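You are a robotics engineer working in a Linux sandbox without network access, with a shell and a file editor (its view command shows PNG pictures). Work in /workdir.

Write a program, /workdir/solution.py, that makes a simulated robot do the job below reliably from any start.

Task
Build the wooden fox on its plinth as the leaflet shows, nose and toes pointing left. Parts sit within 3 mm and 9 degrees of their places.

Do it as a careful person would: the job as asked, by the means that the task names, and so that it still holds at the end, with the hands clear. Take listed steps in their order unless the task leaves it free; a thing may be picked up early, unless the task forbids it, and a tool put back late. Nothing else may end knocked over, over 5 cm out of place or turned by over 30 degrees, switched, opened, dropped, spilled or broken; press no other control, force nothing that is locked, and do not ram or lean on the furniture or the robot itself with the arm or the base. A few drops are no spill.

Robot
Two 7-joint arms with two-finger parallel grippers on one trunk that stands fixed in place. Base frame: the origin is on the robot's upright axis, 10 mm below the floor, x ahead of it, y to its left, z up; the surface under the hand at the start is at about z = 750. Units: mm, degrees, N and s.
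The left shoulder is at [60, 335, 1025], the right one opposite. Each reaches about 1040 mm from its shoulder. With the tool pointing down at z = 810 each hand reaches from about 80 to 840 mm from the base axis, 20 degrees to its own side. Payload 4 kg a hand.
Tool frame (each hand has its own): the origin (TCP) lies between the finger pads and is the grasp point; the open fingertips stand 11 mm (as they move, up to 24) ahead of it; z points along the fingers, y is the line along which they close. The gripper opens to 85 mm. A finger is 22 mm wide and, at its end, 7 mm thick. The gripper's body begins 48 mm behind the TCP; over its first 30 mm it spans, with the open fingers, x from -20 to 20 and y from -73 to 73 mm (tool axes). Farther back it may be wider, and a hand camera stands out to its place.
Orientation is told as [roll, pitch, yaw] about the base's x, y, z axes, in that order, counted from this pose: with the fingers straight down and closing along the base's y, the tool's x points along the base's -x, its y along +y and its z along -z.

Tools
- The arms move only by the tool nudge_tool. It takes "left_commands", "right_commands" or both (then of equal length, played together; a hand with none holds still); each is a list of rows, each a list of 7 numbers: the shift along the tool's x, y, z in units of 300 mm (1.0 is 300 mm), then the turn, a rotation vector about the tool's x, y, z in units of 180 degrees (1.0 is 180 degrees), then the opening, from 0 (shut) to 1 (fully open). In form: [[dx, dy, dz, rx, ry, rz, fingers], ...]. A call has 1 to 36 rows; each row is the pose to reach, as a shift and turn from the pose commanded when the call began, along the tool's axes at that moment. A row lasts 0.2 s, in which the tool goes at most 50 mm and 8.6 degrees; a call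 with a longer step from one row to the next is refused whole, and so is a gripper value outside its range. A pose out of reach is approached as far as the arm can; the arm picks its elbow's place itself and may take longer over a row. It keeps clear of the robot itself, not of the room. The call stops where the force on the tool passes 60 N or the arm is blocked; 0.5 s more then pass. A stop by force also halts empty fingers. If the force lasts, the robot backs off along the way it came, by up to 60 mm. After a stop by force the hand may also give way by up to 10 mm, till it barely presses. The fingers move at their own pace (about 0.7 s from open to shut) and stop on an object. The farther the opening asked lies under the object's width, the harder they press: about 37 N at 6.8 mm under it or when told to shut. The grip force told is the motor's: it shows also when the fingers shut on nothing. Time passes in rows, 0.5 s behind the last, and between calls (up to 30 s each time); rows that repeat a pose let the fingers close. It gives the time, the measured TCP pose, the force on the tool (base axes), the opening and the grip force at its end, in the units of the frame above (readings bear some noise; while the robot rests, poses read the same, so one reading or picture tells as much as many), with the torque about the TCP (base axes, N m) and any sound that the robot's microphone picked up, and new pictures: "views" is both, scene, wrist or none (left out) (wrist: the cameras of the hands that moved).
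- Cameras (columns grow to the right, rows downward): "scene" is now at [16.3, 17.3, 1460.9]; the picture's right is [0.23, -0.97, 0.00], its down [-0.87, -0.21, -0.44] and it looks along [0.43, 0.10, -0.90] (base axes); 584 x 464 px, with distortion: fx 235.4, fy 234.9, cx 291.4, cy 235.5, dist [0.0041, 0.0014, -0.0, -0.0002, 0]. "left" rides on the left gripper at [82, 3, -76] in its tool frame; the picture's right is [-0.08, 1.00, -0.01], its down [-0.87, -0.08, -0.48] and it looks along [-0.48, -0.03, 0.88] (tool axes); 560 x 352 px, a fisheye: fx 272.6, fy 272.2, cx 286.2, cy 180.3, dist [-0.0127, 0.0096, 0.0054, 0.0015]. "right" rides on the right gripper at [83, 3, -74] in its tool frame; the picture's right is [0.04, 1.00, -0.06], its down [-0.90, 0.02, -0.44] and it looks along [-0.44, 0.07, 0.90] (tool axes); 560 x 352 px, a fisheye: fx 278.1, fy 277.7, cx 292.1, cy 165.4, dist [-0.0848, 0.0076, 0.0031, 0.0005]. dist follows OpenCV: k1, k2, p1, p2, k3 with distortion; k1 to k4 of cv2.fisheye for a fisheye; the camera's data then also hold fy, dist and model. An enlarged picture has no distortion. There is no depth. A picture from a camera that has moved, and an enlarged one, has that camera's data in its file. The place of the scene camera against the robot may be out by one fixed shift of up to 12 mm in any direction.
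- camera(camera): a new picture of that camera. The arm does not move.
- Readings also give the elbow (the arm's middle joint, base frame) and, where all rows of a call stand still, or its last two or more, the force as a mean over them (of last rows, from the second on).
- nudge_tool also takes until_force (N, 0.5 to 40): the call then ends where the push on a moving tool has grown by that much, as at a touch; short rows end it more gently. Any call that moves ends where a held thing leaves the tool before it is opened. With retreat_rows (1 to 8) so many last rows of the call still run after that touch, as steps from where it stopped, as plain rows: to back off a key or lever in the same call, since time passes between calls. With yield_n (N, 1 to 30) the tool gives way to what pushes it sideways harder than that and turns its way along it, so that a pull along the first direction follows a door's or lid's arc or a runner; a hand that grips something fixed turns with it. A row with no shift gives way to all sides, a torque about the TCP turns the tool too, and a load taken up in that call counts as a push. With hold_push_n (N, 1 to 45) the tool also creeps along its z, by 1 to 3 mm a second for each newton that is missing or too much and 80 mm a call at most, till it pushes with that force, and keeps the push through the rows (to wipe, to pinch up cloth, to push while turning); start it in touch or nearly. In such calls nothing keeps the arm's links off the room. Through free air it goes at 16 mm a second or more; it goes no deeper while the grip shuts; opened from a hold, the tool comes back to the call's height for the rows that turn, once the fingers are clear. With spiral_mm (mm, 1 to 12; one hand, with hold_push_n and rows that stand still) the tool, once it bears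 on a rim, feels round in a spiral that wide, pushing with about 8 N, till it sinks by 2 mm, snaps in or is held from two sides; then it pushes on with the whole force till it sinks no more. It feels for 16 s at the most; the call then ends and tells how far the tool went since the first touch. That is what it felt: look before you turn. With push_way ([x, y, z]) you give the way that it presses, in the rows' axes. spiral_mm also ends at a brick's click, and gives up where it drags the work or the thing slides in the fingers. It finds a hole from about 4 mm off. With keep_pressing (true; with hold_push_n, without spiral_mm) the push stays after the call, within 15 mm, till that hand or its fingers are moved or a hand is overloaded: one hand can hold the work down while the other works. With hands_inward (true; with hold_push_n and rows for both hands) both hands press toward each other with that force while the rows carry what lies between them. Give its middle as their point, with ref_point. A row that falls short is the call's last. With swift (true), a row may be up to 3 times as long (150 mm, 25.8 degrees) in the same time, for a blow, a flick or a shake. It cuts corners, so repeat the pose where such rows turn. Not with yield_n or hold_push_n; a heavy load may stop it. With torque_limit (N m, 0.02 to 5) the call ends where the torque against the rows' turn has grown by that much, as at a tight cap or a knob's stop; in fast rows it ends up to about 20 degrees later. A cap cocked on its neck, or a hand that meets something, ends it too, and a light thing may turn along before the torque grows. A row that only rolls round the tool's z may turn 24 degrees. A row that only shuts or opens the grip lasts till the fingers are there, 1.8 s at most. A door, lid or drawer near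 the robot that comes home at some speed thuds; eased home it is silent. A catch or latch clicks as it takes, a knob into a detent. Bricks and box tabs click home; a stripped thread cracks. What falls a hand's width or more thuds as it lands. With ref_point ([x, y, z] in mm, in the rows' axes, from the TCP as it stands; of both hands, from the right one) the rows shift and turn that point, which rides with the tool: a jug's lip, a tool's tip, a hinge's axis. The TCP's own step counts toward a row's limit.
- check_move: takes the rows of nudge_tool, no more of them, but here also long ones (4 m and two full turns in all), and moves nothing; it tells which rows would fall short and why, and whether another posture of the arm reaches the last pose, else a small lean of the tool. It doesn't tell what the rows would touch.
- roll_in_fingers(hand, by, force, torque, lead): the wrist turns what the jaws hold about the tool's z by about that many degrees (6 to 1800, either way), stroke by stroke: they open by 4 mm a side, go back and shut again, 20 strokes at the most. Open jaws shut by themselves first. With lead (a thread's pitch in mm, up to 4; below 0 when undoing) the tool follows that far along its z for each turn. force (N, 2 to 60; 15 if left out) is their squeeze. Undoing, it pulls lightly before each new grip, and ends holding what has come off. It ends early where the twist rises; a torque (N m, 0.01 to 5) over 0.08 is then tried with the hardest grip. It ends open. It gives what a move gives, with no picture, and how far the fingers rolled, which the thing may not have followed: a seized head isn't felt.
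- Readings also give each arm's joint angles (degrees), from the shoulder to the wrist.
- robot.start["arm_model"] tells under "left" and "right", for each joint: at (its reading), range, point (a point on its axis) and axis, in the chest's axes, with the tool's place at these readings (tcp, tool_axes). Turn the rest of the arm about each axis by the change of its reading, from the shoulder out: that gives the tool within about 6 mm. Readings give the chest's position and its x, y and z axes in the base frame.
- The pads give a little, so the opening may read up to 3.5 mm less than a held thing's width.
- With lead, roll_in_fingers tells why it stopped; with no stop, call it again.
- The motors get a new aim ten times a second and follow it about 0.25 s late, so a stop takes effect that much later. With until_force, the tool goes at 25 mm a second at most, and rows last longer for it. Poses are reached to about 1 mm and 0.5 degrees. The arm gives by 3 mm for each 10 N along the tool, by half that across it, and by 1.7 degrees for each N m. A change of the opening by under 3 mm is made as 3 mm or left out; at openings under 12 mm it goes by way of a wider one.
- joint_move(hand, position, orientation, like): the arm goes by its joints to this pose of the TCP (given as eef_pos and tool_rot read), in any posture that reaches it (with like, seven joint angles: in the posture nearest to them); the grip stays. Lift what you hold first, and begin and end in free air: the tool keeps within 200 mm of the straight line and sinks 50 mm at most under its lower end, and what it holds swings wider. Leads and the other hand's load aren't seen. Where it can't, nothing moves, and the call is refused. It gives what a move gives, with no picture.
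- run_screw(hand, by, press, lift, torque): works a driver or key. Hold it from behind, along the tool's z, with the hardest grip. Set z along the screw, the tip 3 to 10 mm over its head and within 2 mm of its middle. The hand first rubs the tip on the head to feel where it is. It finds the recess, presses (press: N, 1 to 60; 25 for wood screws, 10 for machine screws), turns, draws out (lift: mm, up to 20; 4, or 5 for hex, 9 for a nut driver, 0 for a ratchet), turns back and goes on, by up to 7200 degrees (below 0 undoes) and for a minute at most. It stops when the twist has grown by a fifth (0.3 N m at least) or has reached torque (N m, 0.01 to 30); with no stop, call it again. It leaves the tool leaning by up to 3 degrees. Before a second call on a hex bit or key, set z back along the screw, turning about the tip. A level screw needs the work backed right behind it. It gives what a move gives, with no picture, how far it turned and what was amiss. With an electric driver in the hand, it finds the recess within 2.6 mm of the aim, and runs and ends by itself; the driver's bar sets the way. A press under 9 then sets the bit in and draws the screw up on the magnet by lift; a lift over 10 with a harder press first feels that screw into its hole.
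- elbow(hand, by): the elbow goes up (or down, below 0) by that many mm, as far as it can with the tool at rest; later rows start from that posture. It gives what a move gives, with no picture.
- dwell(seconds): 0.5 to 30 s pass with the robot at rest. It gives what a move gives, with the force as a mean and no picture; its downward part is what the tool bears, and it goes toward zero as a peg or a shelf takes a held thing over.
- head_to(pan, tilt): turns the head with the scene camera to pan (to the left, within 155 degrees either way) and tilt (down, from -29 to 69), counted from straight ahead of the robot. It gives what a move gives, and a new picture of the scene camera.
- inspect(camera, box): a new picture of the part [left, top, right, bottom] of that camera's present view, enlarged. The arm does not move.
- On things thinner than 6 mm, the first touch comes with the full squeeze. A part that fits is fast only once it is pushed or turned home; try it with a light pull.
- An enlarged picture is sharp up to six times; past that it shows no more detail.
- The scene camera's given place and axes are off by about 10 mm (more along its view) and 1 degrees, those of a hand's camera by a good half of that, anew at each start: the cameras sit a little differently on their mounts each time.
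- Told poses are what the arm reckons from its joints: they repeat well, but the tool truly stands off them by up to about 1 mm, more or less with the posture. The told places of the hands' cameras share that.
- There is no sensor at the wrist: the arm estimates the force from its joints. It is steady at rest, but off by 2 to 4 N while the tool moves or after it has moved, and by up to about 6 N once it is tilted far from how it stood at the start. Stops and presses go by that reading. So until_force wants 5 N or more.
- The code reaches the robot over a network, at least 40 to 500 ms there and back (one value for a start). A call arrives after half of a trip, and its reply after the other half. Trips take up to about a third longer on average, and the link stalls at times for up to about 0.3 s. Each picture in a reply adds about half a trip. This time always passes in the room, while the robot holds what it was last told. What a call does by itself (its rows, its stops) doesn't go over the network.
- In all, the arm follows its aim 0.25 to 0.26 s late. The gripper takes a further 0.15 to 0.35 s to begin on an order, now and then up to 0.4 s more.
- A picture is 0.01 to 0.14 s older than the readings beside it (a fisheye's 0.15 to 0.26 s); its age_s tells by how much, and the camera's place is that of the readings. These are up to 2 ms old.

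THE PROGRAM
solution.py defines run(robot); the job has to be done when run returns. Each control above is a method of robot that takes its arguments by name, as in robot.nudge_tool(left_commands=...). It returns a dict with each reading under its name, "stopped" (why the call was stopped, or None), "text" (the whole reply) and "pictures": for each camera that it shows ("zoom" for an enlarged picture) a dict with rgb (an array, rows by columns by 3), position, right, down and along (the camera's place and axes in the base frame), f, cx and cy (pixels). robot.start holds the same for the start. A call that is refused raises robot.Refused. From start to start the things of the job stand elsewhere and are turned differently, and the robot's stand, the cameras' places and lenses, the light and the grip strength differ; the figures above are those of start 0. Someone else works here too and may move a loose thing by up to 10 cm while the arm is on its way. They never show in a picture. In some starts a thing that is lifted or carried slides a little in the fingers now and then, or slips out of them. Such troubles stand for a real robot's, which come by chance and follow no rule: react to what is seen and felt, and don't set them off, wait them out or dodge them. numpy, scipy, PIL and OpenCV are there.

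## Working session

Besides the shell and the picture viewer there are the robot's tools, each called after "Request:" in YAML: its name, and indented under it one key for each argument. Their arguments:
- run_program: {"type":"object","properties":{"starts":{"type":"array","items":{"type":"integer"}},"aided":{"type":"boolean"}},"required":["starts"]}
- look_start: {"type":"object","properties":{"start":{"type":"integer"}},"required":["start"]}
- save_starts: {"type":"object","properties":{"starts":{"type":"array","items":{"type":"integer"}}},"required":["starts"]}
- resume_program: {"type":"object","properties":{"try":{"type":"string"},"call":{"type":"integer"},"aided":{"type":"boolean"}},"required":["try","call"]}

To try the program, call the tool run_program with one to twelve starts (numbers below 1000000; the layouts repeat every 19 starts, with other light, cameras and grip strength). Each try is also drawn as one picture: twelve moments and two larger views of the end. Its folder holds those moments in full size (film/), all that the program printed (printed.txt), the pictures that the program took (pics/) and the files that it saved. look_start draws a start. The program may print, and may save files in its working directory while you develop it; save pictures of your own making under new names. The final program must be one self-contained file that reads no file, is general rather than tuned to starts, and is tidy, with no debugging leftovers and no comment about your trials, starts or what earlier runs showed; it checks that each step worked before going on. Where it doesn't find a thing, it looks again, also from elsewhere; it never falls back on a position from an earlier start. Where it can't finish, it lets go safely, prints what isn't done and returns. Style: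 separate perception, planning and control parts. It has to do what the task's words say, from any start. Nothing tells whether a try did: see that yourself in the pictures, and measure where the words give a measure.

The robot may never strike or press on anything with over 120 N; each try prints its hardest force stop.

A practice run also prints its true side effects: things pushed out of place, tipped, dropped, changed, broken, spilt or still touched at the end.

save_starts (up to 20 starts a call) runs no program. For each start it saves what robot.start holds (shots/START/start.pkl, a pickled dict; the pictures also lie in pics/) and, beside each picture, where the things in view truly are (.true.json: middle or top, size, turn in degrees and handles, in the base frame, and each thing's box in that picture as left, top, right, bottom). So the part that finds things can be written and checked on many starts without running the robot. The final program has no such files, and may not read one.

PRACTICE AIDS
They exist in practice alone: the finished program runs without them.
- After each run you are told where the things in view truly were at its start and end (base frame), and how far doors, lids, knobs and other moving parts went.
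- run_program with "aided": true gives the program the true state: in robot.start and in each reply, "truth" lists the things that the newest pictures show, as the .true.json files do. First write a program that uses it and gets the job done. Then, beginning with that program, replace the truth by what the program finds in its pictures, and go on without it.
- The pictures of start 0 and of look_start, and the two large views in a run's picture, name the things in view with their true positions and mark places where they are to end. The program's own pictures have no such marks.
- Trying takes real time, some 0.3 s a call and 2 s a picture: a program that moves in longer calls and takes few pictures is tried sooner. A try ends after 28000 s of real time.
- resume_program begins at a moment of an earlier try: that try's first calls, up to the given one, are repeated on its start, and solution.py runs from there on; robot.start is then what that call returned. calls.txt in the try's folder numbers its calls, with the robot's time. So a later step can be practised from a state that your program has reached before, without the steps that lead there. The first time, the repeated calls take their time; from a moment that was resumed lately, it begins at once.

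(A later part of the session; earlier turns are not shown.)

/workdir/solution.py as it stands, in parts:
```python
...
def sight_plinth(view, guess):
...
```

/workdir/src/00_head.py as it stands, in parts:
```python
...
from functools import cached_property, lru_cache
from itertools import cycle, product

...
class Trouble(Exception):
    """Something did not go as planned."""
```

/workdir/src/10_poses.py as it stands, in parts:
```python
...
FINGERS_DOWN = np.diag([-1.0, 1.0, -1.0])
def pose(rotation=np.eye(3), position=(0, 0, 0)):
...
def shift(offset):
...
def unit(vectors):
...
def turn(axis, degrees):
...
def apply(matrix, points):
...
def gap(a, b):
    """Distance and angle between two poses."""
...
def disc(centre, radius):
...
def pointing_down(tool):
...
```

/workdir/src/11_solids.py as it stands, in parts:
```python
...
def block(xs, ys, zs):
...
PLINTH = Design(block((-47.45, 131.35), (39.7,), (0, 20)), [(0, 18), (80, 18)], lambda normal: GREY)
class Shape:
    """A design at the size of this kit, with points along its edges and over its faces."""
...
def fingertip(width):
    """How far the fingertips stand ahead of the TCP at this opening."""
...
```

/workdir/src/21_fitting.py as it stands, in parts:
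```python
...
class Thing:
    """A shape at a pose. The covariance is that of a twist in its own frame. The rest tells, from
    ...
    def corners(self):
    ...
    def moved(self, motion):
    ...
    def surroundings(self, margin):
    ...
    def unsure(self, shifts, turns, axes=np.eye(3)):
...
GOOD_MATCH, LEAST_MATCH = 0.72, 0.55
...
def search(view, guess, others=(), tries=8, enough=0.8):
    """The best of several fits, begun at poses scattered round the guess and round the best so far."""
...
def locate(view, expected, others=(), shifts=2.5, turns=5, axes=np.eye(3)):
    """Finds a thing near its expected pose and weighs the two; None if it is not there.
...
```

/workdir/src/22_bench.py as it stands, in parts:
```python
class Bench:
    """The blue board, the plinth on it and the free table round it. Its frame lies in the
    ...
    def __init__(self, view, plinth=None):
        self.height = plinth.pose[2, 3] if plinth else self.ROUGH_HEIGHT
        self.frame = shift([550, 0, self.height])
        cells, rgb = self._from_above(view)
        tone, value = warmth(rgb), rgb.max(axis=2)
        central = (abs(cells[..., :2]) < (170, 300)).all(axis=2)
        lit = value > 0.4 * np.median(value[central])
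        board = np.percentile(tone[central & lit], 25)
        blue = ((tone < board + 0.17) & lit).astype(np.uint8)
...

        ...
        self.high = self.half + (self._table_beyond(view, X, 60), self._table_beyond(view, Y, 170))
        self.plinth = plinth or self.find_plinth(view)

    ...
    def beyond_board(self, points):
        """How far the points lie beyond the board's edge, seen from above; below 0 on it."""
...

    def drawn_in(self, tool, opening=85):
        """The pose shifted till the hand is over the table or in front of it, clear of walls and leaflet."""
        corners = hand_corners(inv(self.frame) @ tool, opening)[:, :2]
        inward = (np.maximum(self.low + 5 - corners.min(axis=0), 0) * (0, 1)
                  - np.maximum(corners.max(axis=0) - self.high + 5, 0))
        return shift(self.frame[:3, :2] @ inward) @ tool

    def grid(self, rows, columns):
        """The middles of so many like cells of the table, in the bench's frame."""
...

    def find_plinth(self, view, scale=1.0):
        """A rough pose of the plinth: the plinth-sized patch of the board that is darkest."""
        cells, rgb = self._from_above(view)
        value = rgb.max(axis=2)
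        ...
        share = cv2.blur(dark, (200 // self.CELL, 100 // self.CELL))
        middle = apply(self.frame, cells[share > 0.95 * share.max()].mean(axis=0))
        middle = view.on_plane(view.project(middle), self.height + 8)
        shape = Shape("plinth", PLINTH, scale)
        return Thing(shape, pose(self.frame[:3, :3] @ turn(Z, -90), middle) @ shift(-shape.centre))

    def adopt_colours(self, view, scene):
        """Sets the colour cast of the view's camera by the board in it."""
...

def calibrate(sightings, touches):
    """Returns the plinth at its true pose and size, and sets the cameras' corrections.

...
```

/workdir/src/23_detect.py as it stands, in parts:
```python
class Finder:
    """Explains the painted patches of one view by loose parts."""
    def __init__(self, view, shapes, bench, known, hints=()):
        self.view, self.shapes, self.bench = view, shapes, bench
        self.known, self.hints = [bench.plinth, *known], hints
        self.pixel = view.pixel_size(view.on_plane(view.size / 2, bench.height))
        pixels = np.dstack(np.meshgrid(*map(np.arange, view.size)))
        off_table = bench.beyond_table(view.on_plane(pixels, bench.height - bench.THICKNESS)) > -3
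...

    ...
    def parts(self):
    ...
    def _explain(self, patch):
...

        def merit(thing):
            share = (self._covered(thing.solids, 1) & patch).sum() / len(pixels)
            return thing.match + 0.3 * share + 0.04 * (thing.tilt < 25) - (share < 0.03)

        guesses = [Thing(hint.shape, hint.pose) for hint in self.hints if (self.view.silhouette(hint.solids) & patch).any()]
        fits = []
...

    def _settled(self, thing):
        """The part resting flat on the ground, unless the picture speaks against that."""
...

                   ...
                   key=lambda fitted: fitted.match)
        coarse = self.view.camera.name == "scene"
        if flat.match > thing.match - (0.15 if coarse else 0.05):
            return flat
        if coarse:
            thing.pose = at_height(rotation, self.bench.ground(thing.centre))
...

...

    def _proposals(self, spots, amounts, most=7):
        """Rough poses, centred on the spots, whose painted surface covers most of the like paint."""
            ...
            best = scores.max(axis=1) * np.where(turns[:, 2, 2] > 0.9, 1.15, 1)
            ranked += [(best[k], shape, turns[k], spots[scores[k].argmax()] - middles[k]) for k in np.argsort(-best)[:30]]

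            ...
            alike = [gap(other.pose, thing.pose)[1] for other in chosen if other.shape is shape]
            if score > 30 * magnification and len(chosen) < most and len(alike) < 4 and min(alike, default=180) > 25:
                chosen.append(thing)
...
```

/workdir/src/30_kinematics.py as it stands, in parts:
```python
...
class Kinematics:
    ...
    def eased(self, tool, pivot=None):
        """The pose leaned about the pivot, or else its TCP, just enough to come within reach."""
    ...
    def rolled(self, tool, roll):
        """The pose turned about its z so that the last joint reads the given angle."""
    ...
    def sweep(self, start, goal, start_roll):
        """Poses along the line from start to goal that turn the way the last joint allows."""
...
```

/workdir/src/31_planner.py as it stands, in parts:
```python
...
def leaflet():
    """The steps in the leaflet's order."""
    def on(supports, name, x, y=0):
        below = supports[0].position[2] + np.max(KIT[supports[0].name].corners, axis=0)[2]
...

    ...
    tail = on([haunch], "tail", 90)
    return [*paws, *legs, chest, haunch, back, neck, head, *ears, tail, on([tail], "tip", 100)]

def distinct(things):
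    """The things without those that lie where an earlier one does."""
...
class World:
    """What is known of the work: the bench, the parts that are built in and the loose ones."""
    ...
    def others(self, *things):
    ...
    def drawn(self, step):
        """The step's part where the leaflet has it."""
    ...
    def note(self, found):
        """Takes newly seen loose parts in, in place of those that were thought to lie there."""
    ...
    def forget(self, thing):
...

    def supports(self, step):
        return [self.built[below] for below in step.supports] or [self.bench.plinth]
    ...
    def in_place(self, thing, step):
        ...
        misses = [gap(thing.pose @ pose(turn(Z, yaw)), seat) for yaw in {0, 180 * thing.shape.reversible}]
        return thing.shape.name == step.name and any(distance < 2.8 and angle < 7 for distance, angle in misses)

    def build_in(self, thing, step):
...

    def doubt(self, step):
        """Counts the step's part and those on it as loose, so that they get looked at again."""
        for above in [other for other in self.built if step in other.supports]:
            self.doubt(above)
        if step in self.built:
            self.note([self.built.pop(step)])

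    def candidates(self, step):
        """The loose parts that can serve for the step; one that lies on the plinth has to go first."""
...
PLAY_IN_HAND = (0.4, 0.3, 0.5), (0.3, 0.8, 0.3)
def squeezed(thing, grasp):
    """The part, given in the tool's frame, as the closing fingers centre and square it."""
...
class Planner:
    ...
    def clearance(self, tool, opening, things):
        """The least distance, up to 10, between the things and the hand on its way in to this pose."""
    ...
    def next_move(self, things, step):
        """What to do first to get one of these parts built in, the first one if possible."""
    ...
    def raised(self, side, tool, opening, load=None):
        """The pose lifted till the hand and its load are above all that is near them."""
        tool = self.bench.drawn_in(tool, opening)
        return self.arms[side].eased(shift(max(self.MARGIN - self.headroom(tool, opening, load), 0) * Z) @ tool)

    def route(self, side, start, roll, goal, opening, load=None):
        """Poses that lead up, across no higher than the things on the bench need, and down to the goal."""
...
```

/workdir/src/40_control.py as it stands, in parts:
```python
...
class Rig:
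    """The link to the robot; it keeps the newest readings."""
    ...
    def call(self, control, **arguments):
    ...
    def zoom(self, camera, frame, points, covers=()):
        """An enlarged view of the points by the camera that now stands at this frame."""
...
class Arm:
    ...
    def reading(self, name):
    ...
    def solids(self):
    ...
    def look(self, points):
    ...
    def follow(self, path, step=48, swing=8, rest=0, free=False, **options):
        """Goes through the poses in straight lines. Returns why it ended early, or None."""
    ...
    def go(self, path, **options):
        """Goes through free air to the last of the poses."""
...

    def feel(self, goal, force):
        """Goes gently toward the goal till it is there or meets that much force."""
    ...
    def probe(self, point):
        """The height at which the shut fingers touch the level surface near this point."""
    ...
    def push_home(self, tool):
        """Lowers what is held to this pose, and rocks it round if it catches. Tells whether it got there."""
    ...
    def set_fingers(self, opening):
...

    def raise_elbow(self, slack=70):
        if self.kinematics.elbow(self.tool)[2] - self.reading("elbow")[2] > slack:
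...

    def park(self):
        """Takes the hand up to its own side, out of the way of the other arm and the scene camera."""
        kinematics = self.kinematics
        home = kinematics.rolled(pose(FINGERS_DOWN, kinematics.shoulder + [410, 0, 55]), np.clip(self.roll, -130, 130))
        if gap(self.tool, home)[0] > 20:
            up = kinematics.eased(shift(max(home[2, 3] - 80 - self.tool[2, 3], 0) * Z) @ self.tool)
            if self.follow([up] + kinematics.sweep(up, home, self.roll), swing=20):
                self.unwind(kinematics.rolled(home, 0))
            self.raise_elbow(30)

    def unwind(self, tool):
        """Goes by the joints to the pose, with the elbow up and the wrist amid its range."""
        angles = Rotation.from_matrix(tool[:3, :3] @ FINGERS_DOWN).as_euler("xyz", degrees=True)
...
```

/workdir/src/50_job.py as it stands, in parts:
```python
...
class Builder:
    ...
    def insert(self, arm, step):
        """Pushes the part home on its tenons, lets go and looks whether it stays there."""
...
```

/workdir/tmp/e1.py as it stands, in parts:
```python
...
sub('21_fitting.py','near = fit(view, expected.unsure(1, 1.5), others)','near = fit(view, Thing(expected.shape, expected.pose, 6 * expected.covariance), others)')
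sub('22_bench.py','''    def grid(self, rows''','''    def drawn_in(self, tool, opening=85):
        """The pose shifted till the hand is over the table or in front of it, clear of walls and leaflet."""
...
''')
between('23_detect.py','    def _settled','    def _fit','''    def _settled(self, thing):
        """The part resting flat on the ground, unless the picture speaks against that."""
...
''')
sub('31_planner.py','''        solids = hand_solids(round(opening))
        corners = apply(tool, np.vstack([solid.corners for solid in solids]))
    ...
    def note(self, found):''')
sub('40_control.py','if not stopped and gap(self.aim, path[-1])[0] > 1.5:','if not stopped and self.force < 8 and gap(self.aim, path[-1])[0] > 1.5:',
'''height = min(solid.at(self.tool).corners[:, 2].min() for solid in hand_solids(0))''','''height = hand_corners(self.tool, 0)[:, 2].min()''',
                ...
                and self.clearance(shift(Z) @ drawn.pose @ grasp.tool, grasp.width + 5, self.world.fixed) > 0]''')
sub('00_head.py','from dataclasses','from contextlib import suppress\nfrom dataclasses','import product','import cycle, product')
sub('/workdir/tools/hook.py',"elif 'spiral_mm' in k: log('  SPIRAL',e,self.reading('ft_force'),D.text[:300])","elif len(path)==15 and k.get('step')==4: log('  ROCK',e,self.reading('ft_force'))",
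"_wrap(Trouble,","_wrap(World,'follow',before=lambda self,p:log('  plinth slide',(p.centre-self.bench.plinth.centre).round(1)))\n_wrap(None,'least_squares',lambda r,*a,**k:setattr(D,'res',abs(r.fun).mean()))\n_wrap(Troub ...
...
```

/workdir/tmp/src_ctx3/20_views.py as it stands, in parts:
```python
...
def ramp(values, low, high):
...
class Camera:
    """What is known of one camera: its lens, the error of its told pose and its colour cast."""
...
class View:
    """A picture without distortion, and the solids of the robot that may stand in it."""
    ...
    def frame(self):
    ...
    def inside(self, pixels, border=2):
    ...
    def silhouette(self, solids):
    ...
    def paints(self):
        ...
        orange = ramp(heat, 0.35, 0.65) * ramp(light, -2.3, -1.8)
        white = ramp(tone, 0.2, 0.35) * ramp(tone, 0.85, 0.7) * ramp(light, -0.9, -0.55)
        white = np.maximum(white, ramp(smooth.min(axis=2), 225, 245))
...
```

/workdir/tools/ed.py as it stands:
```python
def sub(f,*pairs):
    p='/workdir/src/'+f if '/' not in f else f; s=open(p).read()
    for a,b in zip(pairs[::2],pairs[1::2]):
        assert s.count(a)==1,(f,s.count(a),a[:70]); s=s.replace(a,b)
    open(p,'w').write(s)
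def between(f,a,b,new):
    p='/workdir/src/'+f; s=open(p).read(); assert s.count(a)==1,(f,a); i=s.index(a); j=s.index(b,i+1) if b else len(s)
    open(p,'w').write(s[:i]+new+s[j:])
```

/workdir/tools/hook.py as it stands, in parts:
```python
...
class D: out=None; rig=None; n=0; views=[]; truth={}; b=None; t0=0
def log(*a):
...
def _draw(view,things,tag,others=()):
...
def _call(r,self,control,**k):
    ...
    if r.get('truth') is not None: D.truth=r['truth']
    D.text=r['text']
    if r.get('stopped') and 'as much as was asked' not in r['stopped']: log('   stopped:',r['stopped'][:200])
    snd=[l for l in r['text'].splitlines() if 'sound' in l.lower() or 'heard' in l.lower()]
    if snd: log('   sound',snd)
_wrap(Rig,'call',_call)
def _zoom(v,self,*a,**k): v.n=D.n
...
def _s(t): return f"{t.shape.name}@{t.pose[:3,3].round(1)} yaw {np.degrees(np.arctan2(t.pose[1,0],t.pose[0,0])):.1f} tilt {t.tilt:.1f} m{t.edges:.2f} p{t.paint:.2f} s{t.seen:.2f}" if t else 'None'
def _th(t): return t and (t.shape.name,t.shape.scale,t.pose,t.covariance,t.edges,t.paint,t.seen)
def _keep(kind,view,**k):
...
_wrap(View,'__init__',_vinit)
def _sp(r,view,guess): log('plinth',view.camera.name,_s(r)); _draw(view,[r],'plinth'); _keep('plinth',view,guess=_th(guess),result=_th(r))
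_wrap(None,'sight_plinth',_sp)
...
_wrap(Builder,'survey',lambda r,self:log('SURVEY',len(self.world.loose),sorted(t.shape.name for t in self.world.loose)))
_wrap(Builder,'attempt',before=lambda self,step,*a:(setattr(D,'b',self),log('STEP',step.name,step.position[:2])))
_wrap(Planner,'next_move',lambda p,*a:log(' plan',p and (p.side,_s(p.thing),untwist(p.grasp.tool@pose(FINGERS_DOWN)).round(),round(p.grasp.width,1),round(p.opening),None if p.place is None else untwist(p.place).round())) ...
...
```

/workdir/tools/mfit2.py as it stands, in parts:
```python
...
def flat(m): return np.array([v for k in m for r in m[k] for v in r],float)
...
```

```bash
cd /workdir && cat > tmp/e2.py <<'E'
import sys; sys.path.insert(0,'tools')
from ed import *
sub('20_views.py','ramp(tone, 0.85, 0.7) * ramp(light, -0.9','ramp(tone, 0.94, 0.82) * ramp(light, -0.9')
between('23_detect.py','        guesses = [Thing(hint','    def _settled','''        def best_of(guesses):
            fits = sorted(map(self._fit, guesses), key=merit, reverse=True)[:3]
            return max([best] + [self._settled(thing) for thing in fits if thing.match > 0.3], key=merit)

        hints = [Thing(hint.shape, hint.pose) for hint in self.hints if (self.view.silhouette(hint.solids) & patch).any()]
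        middle, scattered, best = pixels.mean(axis=0)[None], pixels[(pixels % stride == 0).all(axis=1)], None
        for spots, most, guesses in ((middle, 7, hints), (scattered, 14, [])):
            spots = spots[self.view.inside(spots, 14 / self.pixel)]
            best = best_of(guesses + (self._proposals(spots, amounts, most) if len(spots) else []))
            best = best and best_of(self._look_alikes(best))
            if best and best.match > GOOD_MATCH:
                break
        return best if best and best.match > LEAST_MATCH and best.seen > 0.5 else None

    @staticmethod
    def _look_alikes(thing):
        """The part turned by quarters where it lies, and round its own axis too if it is not upright."""
        rolls = [(0, 90), (0, 270), *product((0, 90, 180, 270), [180])] * int(thing.tilt > 35)
        return [Thing(thing.shape, pose(turn(Z, yaw) @ thing.pose[:3, :3] @ turn(Z, roll), thing.centre)
                      @ shift(-thing.shape.centre)) for yaw, roll in [(0, 0), (90, 0), (180, 0), (270, 0), *rolls]]

''')
sub('23_detect.py','''        def merit(thing):
''','''        def merit(thing):
            if thing is None:
                return 0
''','def _proposals(self, spots, amounts, most=7):','def _proposals(self, spots, amounts, most):','len(alike) < 4 and','len(alike) < most / 2 and','np.argsort(-best)[:30]]','np.argsort(-best)[:5 * most]]')
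E
python3 tmp/e2.py && python3 tools/dbg.py 015_start7:386 016_start11:178 016_start11:162 016_start11:189 016_start0:197 | grep -v "^      "; python3 tools/evalfind.py hand 1 runs/016_start{0,7,11} | grep -v "m0.[789]"; MAXN=60 python3 tools/evalfind.py scene 0 runs/016*;  MAXN=60 python3 tools/evalfind.py scene 1 runs/016*
```

```text
== 015_start7:386 [ -0.21   0.2  138.2 ]
  patch [507. 409.] 2575 -> chest@[628.3 -11.4 753.9] yaw -24.2 tilt 0.2 m0.71 p0.95 s0.79
  patch [153. 101.] 1756 -> neck@[455.7 114.6 754.2] yaw -57.2 tilt 0.0 m0.85 p0.89 s1.00
  patch [309. 368.] 833 -> paw@[514.9  10.1 780.7] yaw -142.9 tilt 90.0 m0.82 p0.99 s0.97
  patch [548. 106.] 803 -> None
  patch [333. 343.] 160 -> None
== 016_start11:178 [ -0.24   0.2  172.7 ]
  patch [236. 358.] 1010 -> foreleg@[308.3 494.  737.9] yaw -177.9 tilt 0.2 m0.92 p0.97 s1.00
  patch [205. 388.] 528 -> paw@[286.3 465.3 745.8] yaw -179.9 tilt 90.1 m0.77 p0.95 s0.92
  patch [251. 542.] 147 -> None
== 016_start11:162 [ -0.24   0.2  172.7 ]
  patch [ 69. 522.] 1114 -> neck@[231.3 335.  746.7] yaw 135.3 tilt 0.2 m0.88 p0.94 s0.90
  patch [308. 368.] 991 -> foreleg@[308.6 493.4 737.6] yaw 1.5 tilt 0.1 m0.76 p0.97 s1.00
  patch [287. 370.] 560 -> paw@[286.7 464.8 746. ] yaw 180.0 tilt 90.0 m0.79 p0.97 s1.00
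  patch [251. 462.] 400 -> foreleg@[300.1 425.8 746.6] yaw 59.2 tilt 0.1 m0.74 p0.94 s1.00
== 016_start11:189 [ -0.24   0.2  172.7 ]
  patch [272. 324.] 656 -> paw@[288.5 465.3 752.6] yaw -178.1 tilt 88.6 m0.60 p0.83 s1.00
  patch [493. 303.] 525 -> foreleg@[299.9 426.6 746.8] yaw 59.6 tilt 0.1 m0.91 p0.94 s0.96
== 016_start0:197 [ -0.24   0.19 121.63]
  patch [310. 357.] 2875 -> chest@[498.4 393.6 758.1] yaw 30.1 tilt 0.1 m0.63 p0.91 s1.00
  patch [ 34. 496.] 905 -> None
Counter({'time': 183, 'ok': 90, 'extra': 22, 'place': 6, 'turn': 1}) sec/view 0.6 ok match pct 1,5,25,50 [0.67 0.7  0.78 0.84]
extra 016_start0 322 head@[762.7 175.7 774.6] yaw 137.5 tilt 133.4 m0.56 p0.91 s0.58
place 016_start0 363 ear ear 0.85 1 1 0 [-1.9  0.6 -3.4]
place 016_start0 369 ear ear 0.83 0 0 0 [-2.3 -2.8 -4.6]
place 016_start0 388 ear ear 0.7 -1 1 0 [-1.8  0.6 -3.5]
place 016_start11 139 thigh thigh 0.83 1 0 0 [ 0.8 -2.1 -2.7]
place 016_start11 189 paw paw 0.6 2 89 90 [ 1.2 -0.9  6.7]
place 016_start11 193 paw paw 0.63 2 88 90 [ 1.4 -0.8  7. ]
turn 016_start0 197 chest chest 0.63 -180 0 0 [-3.7 -1.5 -0.1]
Counter({'ok': 150, 'time': 60, 'miss': 15, 'place': 12, 'extra': 10, 'turn': 1}) sec/view 0.1 ok match pct 1,5,25,50 [0.56 0.62 0.71 0.75]
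extra 016_start0 41 neck@[ 526.8 -209.3  758.6] yaw -119.5 tilt 0.3 m0.73 p0.86 s1.00
extra 016_start0 41 thigh@[ 546.  -248.1  788.9] yaw -24.5 tilt 149.1 m0.62 p0.72 s1.00
extra 016_start0 45 back@[582.5 298.4 759.3] yaw 54.1 tilt 1.3 m0.82 p0.91 s0.79
extra 016_start0 45 foreleg@[378.  351.3 758.3] yaw -115.7 tilt 0.1 m0.52 p0.77 s1.00
extra 016_start0 45 ear@[500.6 263.3 759.1] yaw 77.9 tilt 3.7 m0.70 p0.78 s1.00
extra 016_start0 46 back@[582.5 298.6 759.2] yaw -125.5 tilt 1.1 m0.88 p0.91 s1.00
extra 016_start0 46 ear@[500.6 263.4 759.1] yaw -101.7 tilt 3.3 m0.69 p0.80 s1.00
extra 016_start0 47 foreleg@[377.9 351.3 758.3] yaw -116.0 tilt 0.1 m0.54 p0.75 s1.00
extra 016_start0 48 back@[582.  298.2 759.6] yaw -125.6 tilt 1.8 m0.86 p0.91 s0.90
extra 016_start0 48 ear@[500.5 263.1 758.3] yaw 75.6 tilt 0.1 m0.55 p0.77 s0.86
miss 016_start0 41 neck [ 542. -209.  773.]
miss 016_start0 45 foreleg [385. 366. 775.]
miss 016_start0 45 ear [512. 276. 773.]
miss 016_start0 46 back [597. 313. 767.]
miss 016_start0 46 ear [512. 276. 773.]
miss 016_start0 47 foreleg [385. 366. 775.]
miss 016_start0 48 back [597. 313. 767.]
miss 016_start11 44 ear [189. 168. 744.]
miss 016_start11 46 paw [292. 483. 746.]
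miss 016_start11 46 ear [189. 168. 744.]
miss 016_start11 48 paw [292. 483. 746.]
miss 016_start2 43 foreleg [ 512. -135.  759.]
miss 016_start4 45 paw [425. 350. 756.]
miss 016_start4 47 paw [425. 350. 756.]
miss 016_start7 48 neck [453. 116. 769.]
place 016_start0 39 ear ear 0.71 0 3 0 [-12.3   5.9   0.8]
place 016_start0 40 ear ear 0.74 -2 3 0 [-12.2   5.8   0.6]
place 016_start0 41 ear ear 0.72 0 3 0 [-12.3   5.9   0.7]
place 016_start0 42 neck neck 0.76 0 0 0 [-13.7   1.6   0.4]
place 016_start0 42 ear ear 0.75 -2 3 0 [-12.1   5.8   0.6]
place 016_start0 44 paw paw 0.66 3 0 0 [-12.1   0.3   0.2]
place 016_start0 44 haunch haunch 0.87 0 0 0 [-9.2 -5.6 -8.5]
place 016_start0 45 foreleg foreleg 0.68 -1 1 0 [ -5.4 -12.6   0.4]
place 016_start0 45 chest chest 0.79 0 0 0 [ -5.6 -11.5  -8.4]
place 016_start0 47 foreleg foreleg 0.66 0 2 0 [ -5.5 -12.6   0.4]
place 016_start0 47 chest chest 0.74 0 1 0 [ -5.8 -11.6  -8.3]
place 016_start0 48 chest chest 0.8 0 0 0 [ -5.6 -11.5  -8.4]
turn 016_start0 42 thigh thigh 0.68 -1 149 0 [-10.2   1.4  -1.6]
Counter({'ok': 146, 'time': 60, 'miss': 20, 'extra': 11, 'place': 8, 'turn': 4}) sec/view 2.3 ok match pct 1,5,25,50 [0.61 0.65 0.72 0.75]
extra 016_start0 41 paw@[ 444.9 -145.7  788.3] yaw 155.5 tilt 168.4 m0.73 p0.80 s1.00
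extra 016_start0 42 neck@[ 526.8 -209.2  758.7] yaw -119.5 tilt 0.7 m0.63 p0.87 s1.00
extra 016_start0 43 paw@[ 445.  -145.8  788.3] yaw 155.6 tilt 168.3 m0.70 p0.80 s1.00
extra 016_start0 44 paw@[457.1 -52.5 774.8] yaw -42.0 tilt 110.5 m0.57 p0.91 s1.00
extra 016_start0 45 back@[584.6 299.6 758. ] yaw -126.3 tilt 0.1 m0.64 p0.89 s0.78
extra 016_start0 45 ear@[500.6 263.3 759.2] yaw 77.1 tilt 4.0 m0.67 p0.77 s1.00
extra 016_start0 46 back@[581.6 298.1 760.1] yaw -125.9 tilt 2.6 m0.70 p0.90 s1.00
extra 016_start0 46 ear@[500.6 263.4 759.1] yaw -101.1 tilt 3.7 m0.65 p0.80 s1.00
extra 016_start0 48 back@[581.2 297.8 760.5] yaw -125.9 tilt 3.3 m0.69 p0.90 s0.89
extra 016_start0 48 ear@[500.1 262.8 758.4] yaw 174.8 tilt 0.1 m0.61 p0.78 s0.83
extra 016_start7 51 haunch@[499.3 258.4 793.1] yaw 1.8 tilt 104.1 m0.61 p0.89 s0.62
miss 016_start0 39 ear [ 469. -348.  773.]
miss 016_start0 41 paw [ 468. -150.  773.]
miss 016_start0 41 neck [ 542. -209.  773.]
miss 016_start0 42 neck [ 542. -209.  773.]
miss 016_start0 43 paw [ 468. -150.  773.]
miss 016_start0 43 tail [411. 104. 780.]
miss 016_start0 45 foreleg [385. 366. 775.]
miss 016_start0 45 foreleg [334. 295. 775.]
miss 016_start0 45 ear [512. 276. 773.]
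miss 016_start0 45 tail [411. 104. 780.]
miss 016_start0 46 back [597. 313. 767.]
miss 016_start0 46 ear [512. 276. 773.]
miss 016_start0 47 foreleg [385. 366. 775.]
miss 016_start0 47 foreleg [334. 295. 775.]
miss 016_start0 48 back [597. 313. 767.]
miss 016_start11 46 paw [292. 483. 746.]
miss 016_start11 48 paw [292. 483. 746.]
miss 016_start2 43 foreleg [ 512. -135.  759.]
miss 016_start2 48 paw [362. 391. 757.]
miss 016_start2 48 neck [311. 363. 757.]
place 016_start0 40 ear ear 0.59 -1 0 0 [-11.6   5.4  -0. ]
place 016_start0 41 ear ear 0.57 -1 0 0 [-11.8   5.4  -0. ]
place 016_start0 42 ear ear 0.72 -2 3 0 [-12.2   5.8   0.6]
place 016_start0 44 paw paw 0.66 3 0 0 [-12.1   0.3   0.2]
place 016_start0 44 haunch haunch 0.86 0 1 0 [-9.3 -5.7 -8.5]
place 016_start0 45 chest chest 0.78 0 1 0 [ -5.8 -11.6  -8.2]
place 016_start0 47 chest chest 0.74 0 1 0 [ -5.9 -11.7  -8.2]
place 016_start0 48 chest chest 0.8 0 1 0 [ -5.7 -11.6  -8.2]
turn 016_start0 42 thigh thigh 0.69 179 139 0 [-11.9   2.2  -0.2]
turn 016_start0 43 paw paw 0.61 167 24 0 [-7.9 -3.6  4.2]
turn 016_start0 45 paw paw 0.61 168 24 0 [-7.9 -3.5  4.1]
turn 016_start4 43 ear ear 0.56 88 0 0 [-0.4 -0.4  0.2]
```

```bash
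cd /workdir && for d in runs/016* runs/015_start1; do grep -m1 "plinth scene" $d/out.txt | cut -c1-120; grep " cal " $d/out.txt | tail -1 | cut -c18-300; done; python3 tools/mont.py tmp/a.png 3 0.6 $(for s in 0 2 4; do ls runs/016_start$s/o*plinth.jpg | head -1; done)
```

```text
[6 6 #6] plinth scene plinth@[494.8 34. 759.8] yaw -91.7 tilt 3.5 m0.53 p0.84 s1.00
linth@[514.1 44.4 758.5] yaw -90.9 tilt 0.0 m0.00 p0.00 s0.00 0.9266 res 0.59 [(777.0), (777.0878184939764)] [([1.72, 4.26, 0.8 , 0.18, 0.18, 0.74]), ([ -4.1 , 2.36, -16.83, -0.51, 0.25, -0.42])]
[7 7 #6] plinth scene plinth@[429.5 115.8 766.3] yaw -90.7 tilt 0.2 m0.63 p0.96 s1.00
linth@[435.4 128. 747. ] yaw -90.1 tilt 0.0 m0.00 p0.00 s0.00 1.038 res 0.6 [(767.7878184939764), (767.7514173682621)] [([-2.23, 1.06, -9.43, -0.08, -0.42, -0.4 ]), ([-2.46, -0.42, 5.93, 0.05, 0.04, 0.33]), ([ 1.07, -4.24, 6.86, 0.09, -0.08, 0.24])]
[8 7 #7] plinth scene plinth@[507.8 60. 769.6] yaw -85.6 tilt 0.7 m0.66 p0.94 s1.00
linth@[518.9 62.9 740.5] yaw -85.2 tilt 0.0 m0.00 p0.00 s0.00 1.0607 res 0.59 [(761.6878184939765), (761.6756370065065)] [([ 2.09, 0.06, -18.64, -0.39, -0.09, -0.46]), ([-5.69, 2.68, -1.98, -0.05, 0.25, -0.38]), ([-6.83, 3.3 , -5.76, 0.53, -0.13, -0.18])]
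[7 7 #6] plinth scene plinth@[529.5 43.6 744. ] yaw -84.7 tilt 1.2 m0.75 p0.95 s1.00
linth@[549.8 51.5 748.6] yaw -85.1 tilt 0.0 m0.00 p0.00 s0.00 1.0182 res 0.6 [(768.9878184939764), (769.0)] [([-5.1 , -2.84, -7.26, 1.03, -0.13, 0.64]), ([-4.2 , -2.82, -7.77, 0.46, -0.52, -0.04]), ([-5.1 , 0.42, -2.27, -0.29, 0.15, 0.53])]
[5 5 #6] plinth scene plinth@[582. 51.1 749.9] yaw -94.3 tilt 0.1 m0.78 p0.95 s1.00
linth@[586.8 61.2 740.2] yaw -94.2 tilt 0.0 m0.00 p0.00 s0.00 1.008 res 0.53 [(760.3878184939764), (760.3757086101353)] [([-3.58, 0.6 , 3.01, -0.08, -0.38, 0.12]), ([-2.73, -4.39, 3.04, -0.46, -0.06, -0.06]), ([ 1.62, -0.36, -0.87, -0.01, 0.33, 0.14])]
[8 7 #7] plinth scene plinth@[549.1 34.9 709.2] yaw -89.6 tilt 1.1 m0.65 p0.95 s1.00
linth@[534.4 18.5 753.9] yaw -90.0 tilt 0.0 m0.00 p0.00 s0.00 0.9539 res 0.54 [(772.7273412687284), (773.1878184939765)] [([ 5.01, -1.23, -2.33, 0.74, 0.64, 0.05]), ([-4.88, 2.8 , -2.65, 0.04, 0.2 , 0.12]), ([-3.33, 4.5 , -2.97, 0.42, -0.08, 0.53])]
[6 5 #6] plinth scene plinth@[718.9 162.9 681.2] yaw -88.7 tilt 0.9 m0.79 p0.93 s1.00
linth@[659.9 140.1 750.4] yaw -87.5 tilt 0.0 m0.00 p0.00 s0.00 0.9238 [(768.9757086101354), (768.7498718570104)] [([ 8.31, 0.35, -8.43, 0.25, 0.29, -1.66]), ([ 2.21, -2.9 , -0.95, -0.47, 0.27, 0.2 ]), ([ 2.78, -1.73, -5.51, -0.2 , -0.13, 0. ])]
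```

View /workdir/tmp/a.png

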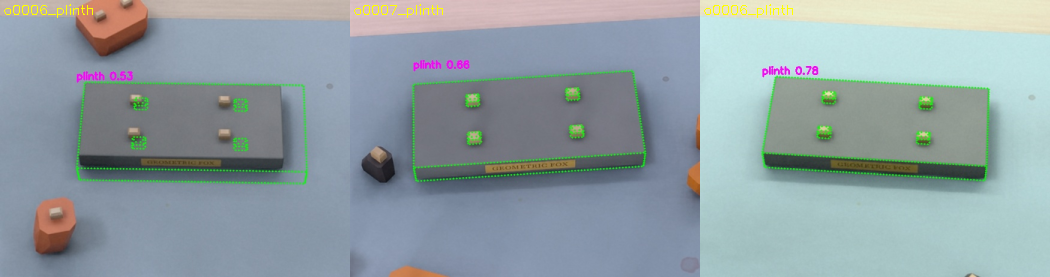

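```bash
cd /workdir && cat > src/50_job.py <<'E'


# ======================================================================================
# The job
# ======================================================================================

# Roll of the hand, distance and sideways angle of the views by which a hand's camera is trued.
PLINTH_VIEWS = [(130, 290, 0), (45, 250, 30), (45, 250, -30), (-45, 250, -30), (-45, 250, 30), (-130, 190, 0)]

# Roll of the hand and sideways angle of the views that are tried in turn when a look tells too little.
OTHER_VIEWS = [(90, 0), (0, 25), (-90, 0), (135, -25), (45, 0), (-45, 25), (-135, -25)]


def measure_bench(rig, arms, pan):
    """Finds board and plinth, and trues the cameras on the plinth. Returns the scene view and the bench."""
    def sighted(view, guesses):
        plinth = sight_plinth(view, guesses)
        if plinth:
            seen = inv(view.frame) @ plinth.pose
            sightings.append((view, pose(seen[:3, :3], seen[:3, 3] / plinth.shape.scale)))
            bench.plinth = calibrate(sightings, touches)
        return bool(plinth)

    for arm in arms:
        arm.park()
    picture = rig.call("head_to", pan=pan, tilt=55)["pictures"]["scene"]
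    overview = View(picture, Camera("scene", picture))
    bench, sightings, touches = Bench(overview), [], {}
    for arm in arms:
        way, found = (1 if arm.roll > 0 else -1), 0
        for roll, distance, aside in PLINTH_VIEWS:
            centre = bench.plinth.centre
            lookout = arm.lookout(centre, distance, arm.kinematics.above(centre, way * roll), 20, aside)
            arm.cruise(arm.kinematics.sweep(arm.tool, bench.drawn_in(lookout), arm.roll))
            view = arm.look(bench.plinth.surroundings(15 if found else 70))
            if not found:
                bench.adopt_colours(view, overview.camera)
            found += sighted(view, [bench.plinth] if found else bench.plinth_guesses(view))
        if found < 2:
            raise Trouble(f"the {arm.side} camera does not find the plinth")
        touches[arm.camera] = arm.probe(np.r_[bench.plinth.centre[:2], bench.plinth.solids[0].corners[:, 2].max()])
        bench.plinth = calibrate(sightings, touches)
        arm.park()
    view = rig.zoom(overview.camera, overview.frame, bench.plinth.surroundings(50))
    sighted(view, bench.plinth_guesses(view))
    return overview, Bench(overview, bench.plinth)


class Builder:
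    def __init__(self, robot):
        self.rig = Rig(robot)
        self.arms = {side: Arm(self.rig, side) for side in ("left", "right")}
        self.steps = leaflet()
        self.other_views = cycle(OTHER_VIEWS)
        self.overview = self.bench = self.world = self.planner = self.taken_from = None
        self.fox_in_doubt = self.fox_reviewed = False

    def set_up(self):
        for pan in (0, 15, -15):
            try:
                self.overview, self.bench = measure_bench(self.rig, self.arms.values(), pan)
            except Trouble as trouble:
                print(trouble)
                continue
            self.world = World(self.bench)
            self.planner = Planner(self.world, {side: arm.kinematics for side, arm in self.arms.items()})
            return
        raise Trouble("the plinth was not found")

    def nearest_arm(self, point):
        return min(self.arms.values(), key=lambda arm: norm(arm.kinematics.shoulder - point))

    def travel(self, arm, goal):
        for other in self.arms.values():
            if other is not arm:
                other.park()
        arm.cruise(self.planner.route(arm.side, arm.aim, arm.roll, goal, max(arm.width, arm.opening), arm.held))

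    def face(self, arm, point, distance, rotation, aside=0):
        """Brings the empty hand's camera to bear on the point."""
        lookout = self.bench.drawn_in(arm.lookout(point, distance, rotation, aside=aside), margin=(5, 60))
        self.travel(arm, self.planner.raised(arm.side, lookout, arm.opening))

    # ---- finding loose parts ----

    def parts_in(self, view):
        world = self.world
        return Finder(view, list(world.shapes.values()), self.bench, world.built.values(), world.loose).parts()

    def survey(self):
        """Looks over the whole table with the scene camera, tile by tile."""
        for arm in self.arms.values():
            arm.park()
        covers, found = [solid for arm in self.arms.values() for solid in arm.solids], []
        for middle in self.bench.grid(2, 5):
            points = apply(self.bench.frame, middle + block((-160, 160), (-190, 190), (0,)))
            found += self.parts_in(self.rig.zoom(self.overview.camera, self.overview.frame, points, covers))
        self.world.loose = distinct(self.world.loose + sorted(found, key=lambda thing: -thing.match * thing.seen))

    def look_round(self, arm, point, rotation):
        arm.opening = 85
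        self.face(arm, point, 300, rotation)
        self.world.note(self.parts_in(arm.look(disc(point, 125))))

    def seek(self, step):
        """Looks for the step's part with the scene camera, and then from close by with the hands' cameras."""
        self.survey()
        roll, _ = next(self.other_views)
        points = apply(self.bench.frame, self.bench.grid(3, 8))
        for point in sorted(points, key=lambda point: self.bench.beyond_board(point) > 90):
            if not self.world.candidates(step):
                arm = self.nearest_arm(point)
                with suppress(Trouble):
                    self.look_round(arm, point, arm.kinematics.above(point, roll))
        if not self.world.candidates(step):
            raise Trouble(f"no {step.name} is to be seen")

    def choose(self, step):
        """The next plan for the step, made on a close look by the hand that is to carry it out.
        None if that look finds the part in its place."""
        world, found, arm = self.world, [], None
        for looks in range(9):
            if not world.candidates(step):
                self.seek(step)
            things = sorted(world.candidates(step), key=lambda thing: thing not in found)
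            plan = self.planner.next_move(things, step)
            thing, aside = plan.thing if plan else things[-1], 0
            unclear = thing in found and thing.match < GOOD_MATCH and looks < 5
            if plan:
                rotation = pointing_down(thing.pose @ plan.grasp.tool)
                if thing in found and arm.side == plan.side and not unclear:
                    if looks > 1 or gap(pose(rotation), pose(pointing_down(arm.tool)))[1] < 45:
                        return plan
            arm = self.arms[plan.side] if plan else self.nearest_arm(thing.centre)
            arm.opening = plan.opening if plan else 85
            if unclear or looks > 3 or not plan:
                roll, aside = next(self.other_views)
                rotation = arm.kinematics.above(thing.centre, roll)
            self.face(arm, thing.centre, 180, rotation, aside)
            found = self.parts_in(arm.look(disc(thing.centre, thing.shape.radius + 40)))
            world.forget(thing)
            world.note(found)
            for thing in found:
                if world.in_place(thing, step):
                    return world.build_in(thing, step)
        raise Trouble(f"no way was found to take the {step.name}")

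    # ---- checking the fox ----

    def confirm(self, arm, step, thing):
        """Whether the part shows in its place, from where the hand is or else from either side."""
        rotation = pointing_down(arm.tool)
        for aside in (0, 35, -35):
            if aside:
                self.face(arm, thing.centre, 170, rotation, aside)
            seen = locate(arm.look(thing.surroundings(10)), thing.unsure(0.6, 1), self.world.others(thing))
            if seen and self.world.in_place(seen, step):
                self.world.forget(thing)
                self.world.build_in(seen, step)
                return True
        return False

    def review(self):
        """Looks anew at the plinth and at those built parts on which nothing stands."""
        world, centre = self.world, self.bench.plinth.centre
        arm = self.nearest_arm(centre)
        arm.opening = 85
        rotation = arm.kinematics.above(centre, np.clip(arm.roll, -130, 130))
        self.face(arm, centre, 330, rotation)
        view = arm.look(disc(centre, 190))
        plinth = sight_plinth(view, self.bench.plinth_guesses(view),
                              [thing.moved(inv(self.bench.plinth.pose)) for thing in world.built.values()])
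        if plinth:
            world.follow(plinth)
        checked = []
        while step := next((top for top in world.tops() if top not in checked), None):
            checked.append(step)
            self.face(arm, world.built[step].centre, 170, rotation)
            if not self.confirm(arm, step, world.built[step]):
                world.doubt(step)
        self.fox_in_doubt, self.fox_reviewed = False, True

    def glance_at_fox(self, arm):
        """Looks past the held part whether the plinth has slid or the newest part has tipped."""
        world, plinth, held = self.world, self.bench.plinth, arm.held.moved(arm.tool)
        view = arm.look(np.vstack([thing.surroundings(10) for thing in world.fixed]))
        seen = locate(view, plinth.unsure((1, 1, 0.6), (0.2, 0.2, 0.6)), [held, *world.others(plinth)],
                      (5, 5, 1), (0.3, 0.3, 3))
        if seen and seen.seen > 0.3 and seen.edges > GOOD_MATCH:
            world.follow(seen)
        for step, thing in list(world.built.items())[-1:]:
            seen = locate(view, thing.unsure(0.8, 1), [held, *world.others(thing)])
            if seen and seen.seen > 0.6 and seen.match > GOOD_MATCH and seen.tilt > 4 and not self.fox_reviewed:
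                raise Trouble(f"the {step.name} has tipped")

    def seat_seen(self, arm, step):
        """Looks past the held part where the tenons for it stand."""
        world, held = self.world, arm.held.moved(arm.tool)
        view = arm.look(disc(world.drawn(step).pose[:3, 3], 50))
        supports = []
        for below, thing in zip_longest(step.supports, world.supports(step)):
            seen = locate(view, thing.unsure(0.8, (0.3, 0.3, 1)), [held, *world.others(thing)], 1.5, 2)
            sound = seen and (below is None or world.in_place(seen, below))
            if not sound and not self.fox_reviewed:
                raise Trouble(f"the {thing.shape.name} under it is not seen in its place")
            supports.append(seen if sound else thing)
        world.built.update(zip(step.supports, supports))
        return world.seat(step, supports)

    # ---- handling parts ----

    def pick(self, arm, plan):
        grasp, name = plan.grasp, plan.thing.shape.name
        arm.opening = plan.opening
        nearest = apply(inv(grasp.tool), plan.thing.shape.corners)[:, 2].min()
        back = shift((nearest - fingertip(plan.opening) - 10) * Z)
        self.travel(arm, plan.thing.pose @ grasp.tool @ back)
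        thing = locate(arm.look(plan.thing.surroundings(10)), plan.thing.unsure((0.4, 0.4, 0.6), (0.4, 0.4, 1)),
                       self.world.others(plan.thing))
        if thing is None or gap(thing.pose, plan.thing.pose)[0] > 4:
            self.world.note([thing] if thing else [])
            raise Trouble(f"the {name} is not where it was seen")
        tool = thing.pose @ grasp.tool
        arm.feel(shift(-1.5 * grasp.flush * Z) @ tool, 8)
        if gap(arm.tool, tool)[0] < 3:
            arm.set_fingers(grasp.width - 5 if grasp.flush else 0)
        if not arm.holding or not -5 < arm.width - grasp.width < 2.5:
            arm.set_fingers(plan.opening)
            arm.go([arm.aim @ back])
            raise Trouble(f"the fingers did not get round the {name}")
        self.world.forget(plan.thing)
        arm.held, self.taken_from = squeezed(thing.moved(inv(arm.tool)), grasp), thing.pose

    def in_hand(self, arm):
        """Looks how the part lies between the fingers now. Returns it at its pose in the room, or None."""
        expected = arm.held.moved(arm.tool)
        view = arm.look(expected.surroundings(10))
        if not arm.holding:
            raise Trouble(f"the {expected.shape.name} has slipped out of the fingers")
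        seen = locate(view, expected, self.world.others(), (4, 0.5, 4), (0.6, 10, 0.6), arm.tool[:3, :3])
        if seen:
            arm.held = seen.moved(inv(arm.tool)).unsure(*PLAY_IN_HAND)
        return seen

    def let_go(self, arm, spare):
        """Opens the fingers and draws back. Returns the part as it was left."""
        left = arm.held.moved(arm.tool)
        arm.set_fingers(arm.width + spare)
        arm.held = None
        self.world.note([left])
        arm.go([arm.kinematics.eased(arm.tool @ shift(-45 * Z))], rest=2)
        return left

    def lay(self, arm, place):
        """Sets the part down on the bench."""
        self.travel(arm, shift(25 * Z) @ place @ inv(arm.held.pose))
        self.in_hand(arm)
        arm.feel(shift(-1.5 * Z) @ place @ inv(arm.held.pose), 8)
        self.let_go(arm, 14)

    def offer(self, arm, step):
        """Brings the part beside its place, takes aim and pushes it onto its tenons. Tells whether it went home."""
        tool = self.world.drawn(step).pose @ inv(arm.held.pose)
        beside = shift(25 * Z - (25 + arm.held.corners[:, 0].max()) * unit(tool[:3, 0] * [1, 1, 0])) @ tool
        self.travel(arm, self.planner.raised(arm.side, beside, arm.width, arm.held))
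        self.glance_at_fox(arm)
        seat = self.seat_seen(arm, step)
        if not self.in_hand(arm):
            raise Trouble(f"the {step.name} does not lie in the fingers as it should")
        tool = seat @ inv(arm.held.pose)
        if self.planner.clearance(shift(2.5 * Z) @ tool, arm.width + 3, self.world.fixed) < -1:
            raise Trouble(f"the {step.name} has slid too far in the fingers")
        above = arm.kinematics.eased(shift((arm.tool[2, 3] - tool[2, 3]) * Z) @ tool)
        arm.go([above])
        seen = arm.push_home(tool) and self.in_hand(arm)
        if seen and self.world.in_place(seen, step):
            return True
        arm.go([shift(12 * Z) @ arm.tool, above], step=12)
        return False

    def insert(self, arm, step):
        """Sets the part into the fox, lets go and looks whether it stays there."""
        self.fox_in_doubt = True
        if not any(self.offer(arm, step) for _ in range(3)):
            raise Trouble(f"the {step.name} does not go home")
        if not self.confirm(arm, step, self.let_go(arm, 7)):
            raise Trouble(f"the {step.name} is not seen in its place")
        self.fox_in_doubt = self.fox_reviewed = False

    def free_hands(self):
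        """Puts back what a hand still holds, and looks for what has slipped out of one."""
        for arm in self.arms.values():
            if arm.held and arm.holding:
                self.lay(arm, self.taken_from)
            elif arm.held:
                arm.held, self.fox_in_doubt = None, True
                arm.set_fingers(arm.width)
                arm.go([arm.kinematics.eased(shift(50 * Z) @ arm.tool)])
                self.look_round(arm, np.r_[arm.tool[:2, 3], self.bench.height], pointing_down(arm.tool))
                self.survey()

    # ---- the steps in their order ----

    @property
    def open_steps(self):
        return [step for step in self.steps if not self.world or step not in self.world.built]

    def attempt(self):
        """Makes one move toward the first open step."""
        self.free_hands()
        if self.fox_in_doubt:
            self.review()
        step = self.open_steps[0]
        plan = self.choose(step)
        if plan:
            arm = self.arms[plan.side]
            self.pick(arm, plan)
            if plan.place is None:
                self.insert(arm, step)
            else:
                self.lay(arm, plan.place)
        if not self.open_steps:
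            self.review()

    def build(self, attempts=12):
        """Works through the steps till all are done or one has failed too often."""
        used = dict.fromkeys(self.steps, 0)
        while self.open_steps and used[self.open_steps[0]] < attempts:
            step = self.open_steps[0]
            used[step] += 1
            try:
                self.attempt()
            except Trouble as trouble:
                print(f"{step.name}: {trouble}")

    def withdraw(self):
        self.free_hands()
        for arm in self.arms.values():
            arm.park()


def run(robot):
    builder = Builder(robot)
    try:
        builder.set_up()
        builder.build()
        builder.withdraw()
    except Trouble as trouble:
        print(trouble)
    missing = ", ".join(step.name for step in builder.open_steps)
    print(f"Not done: {missing}." if missing else "The fox is built.")
E
cat > tmp/e3.py <<'E'
import sys; sys.path.insert(0,'tools')
from ed import *
sub('22_bench.py','''    def drawn_in(self, tool, opening=85):''','''    def drawn_in(self, tool, opening=85, margin=5):''',
'self.low + 5 - corners','self.low + margin - corners','self.high + 5, 0)','self.high + margin, 0)',
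'self.plinth = plinth or self.find_plinth(view)','self.plinth = plinth or self._darkest_patch(view, Shape("plinth", PLINTH))',
'''    def find_plinth(self, view, scale=1.0):
        """A rough pose of the plinth: the plinth-sized patch of the board that is darkest."""
''','''    def plinth_guesses(self, view):
        return [self.plinth, self._darkest_patch(view, self.plinth.shape)]

    def _darkest_patch(self, view, shape):
        """A rough pose of the plinth: the plinth-sized patch of the board that is darkest."""
''','''        shape = Shape("plinth", PLINTH, scale)
''','','''def calibrate(''','''def sight_plinth(view, guesses, riders=()):
    """The plinth near one of the rough guesses, or None. The riders are the things on it, in its frame."""
    fits = [search(view, guess.unsure((10, 10, 14), (1.5, 1.5, 3)), [rider.moved(guess.pose) for rider in riders],
                   tries=12, enough=0.9) for guess in guesses]
    return max((plinth for plinth in fits if plinth.match > LEAST_MATCH and plinth.seen > 0.4),
               key=lambda plinth: plinth.match, default=None)


def calibrate(''','share > 0.95 * share.max()','share >= 0.95 * share.max()')
sub('23_detect.py','''        return best if best and best.match > LEAST_MATCH and best.seen > 0.5 else None''','''        return best if best and best.match > LEAST_MATCH - 0.05 * self.coarse and best.seen > 0.5 else None''',
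'''        coarse = self.view.camera.name == "scene"
        if flat.match > thing.match - (0.15 if coarse else 0.05):
            return flat
        if coarse:''','''        if flat.match > thing.match - (0.15 if self.coarse else 0.05):
            return flat
        if self.coarse:''',
'''        self.known, self.hints = [bench.plinth, *known], hints
''','''        self.known, self.hints = [bench.plinth, *known], hints
        self.coarse = view.camera.name == "scene"
''')
sub('31_planner.py','''    """The steps in the leaflet's order."""
''','''    """The steps in the leaflet's order. Of the two body blocks, which share a picture, the haunch
    comes first: alone on its legs the chest is close to tipping backward."""
''','[*paws, *legs, chest, haunch, back','[*paws, *legs, haunch, chest, back','distance < 2.8 and angle < 7','distance < 2.5 and angle < 4.5',
'''    def supports(self, step):''','''    def tops(self):
        return [step for step in self.built if not any(step in other.supports for other in self.built)]

    def supports(self, step):''',
'''        tool = self.bench.drawn_in(tool, opening)
        return self.arms''','''        return self.arms''')
between('31_planner.py','    def doubt(','    def candidates','''    def doubt(self, step):
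        """Counts the step's part as loose, so that it gets looked at and set in again."""
        self.note([self.built.pop(step)])

''')
between('40_control.py','    def raise_elbow(','    def unwind(','''    def park(self):
        """Takes the hand up to its own side, out of the way of the other arm and the scene camera."""
        kinematics = self.kinematics
        home = kinematics.rolled(pose(FINGERS_DOWN, kinematics.shoulder + [410, 0, 55]), np.clip(self.roll, -130, 130))
        if gap(self.tool, home)[0] > 20:
            up = kinematics.eased(shift(max(home[2, 3] - 80 - self.tool[2, 3], 0) * Z) @ self.tool)
            try:
                self.cruise([up] + kinematics.sweep(up, home, self.roll))
            except Trouble:
                self.unwind(kinematics.rolled(home, 0))

''')
sub('40_control.py','''    def feel(self, goal''','''    def cruise(self, path):
        """Goes a long way through free air. A turning hand swings the elbow aside, toward a wall
        maybe, so it goes in stages and raises the elbow between them."""
        while path:
            count = 1 + len(list(takewhile(lambda tool: gap(self.aim, tool)[1] < 75, path[1:])))
            stage, path = path[:count], path[count:]
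            if not path:
                self.go(stage, swing=20, rest=2)
            elif stopped := self.follow(stage, swing=20, free=True):
                raise Trouble(f"the {self.side} arm did not get through: {stopped}")
            elbow, best = self.reading("elbow"), self.kinematics.elbow(self.tool)
            if best[2] - elbow[2] > 70 or abs(elbow[1]) > max(abs(best[1]), abs(self.kinematics.shoulder[1])) + 30:
                self.rig.call("elbow", hand=self.side, by=200)

    def feel(self, goal''')
sub('00_head.py','import cycle, product','import cycle, product, takewhile, zip_longest')
sub('/workdir/tools/hook.py',"def _sp(r,view,guess): log('plinth',view.camera.name,_s(r)); _draw(view,[r],'plinth'); _keep('plinth',view,guess=_th(guess),result=_th(r))",
"def _sp(r,view,guess,riders=()): log('plinth',view.camera.name,_s(r)); _draw(view,[r] if r else guess,'plinth'); _keep('plinth',view,guess=[_th(g) for g in guess],riders=[_th(g) for g in riders],result=_th(r))",
"lambda self,step,*a:(setattr(D,'b',self),log('STEP',step.name,step.position[:2])))","lambda self,*a:(setattr(D,'b',self),log('STEP',self.open_steps[0].name,self.open_steps[0].position[:2])))\n_wrap(Builder,'review',before=lambda self:log('REVIEW'))",
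"    D.text=r['text']\n","    D.text=r['text']\n    if 'right_elbow' in r:\n        if control=='elbow': log('   elbow',k['hand'],D.el[k['hand']],'->',r[k['hand']+'_elbow'])\n        D.el={s:r[s+'_elbow'] for s in ('left','right')}\n")
E
python3 tmp/e3.py && tools/build.sh && python3 --version && cat > tools/sum.sh <<'E'
#!/bin/bash
for d in "$@"; do f=$d/out.txt; echo "== ${d#runs/} $(grep ' cal ' $f | tail -1 | grep -o '[0-9.]* res [0-9.]*') scene $(grep -m1 'plinth scene' $f | grep -o 'm0\.[0-9]*\|None') rocks $(grep -c ROCK $f) steps $(grep -c STEP $f) looks $(grep -c 'parts [lr]' $f) reviews $(grep -c REVIEW $f) elbows $(grep -c ' elbow ' $f) $(tail -1 $f)"; grep "TROUBLE\|Error" $f | sed -E 's/^\[[0-9]+ [0-9]+ (#[0-9]+)\] TROUBLE/\1/; s/; the commanded.*//; s/stopped in row [0-9]+ \([a-z ]+\)//; s/did not get through//' | awk '{n=$1; $1=""; if(!($0 in c)) o[++k]=$0; if(c[$0]++<4) f[$0]=f[$0]" "n} END{for(i=1;i<=k;i++) print c[o[i]], o[i], f[o[i]]}'; done
E
```

```text
1954 solution.py
Python 3.13.15
```

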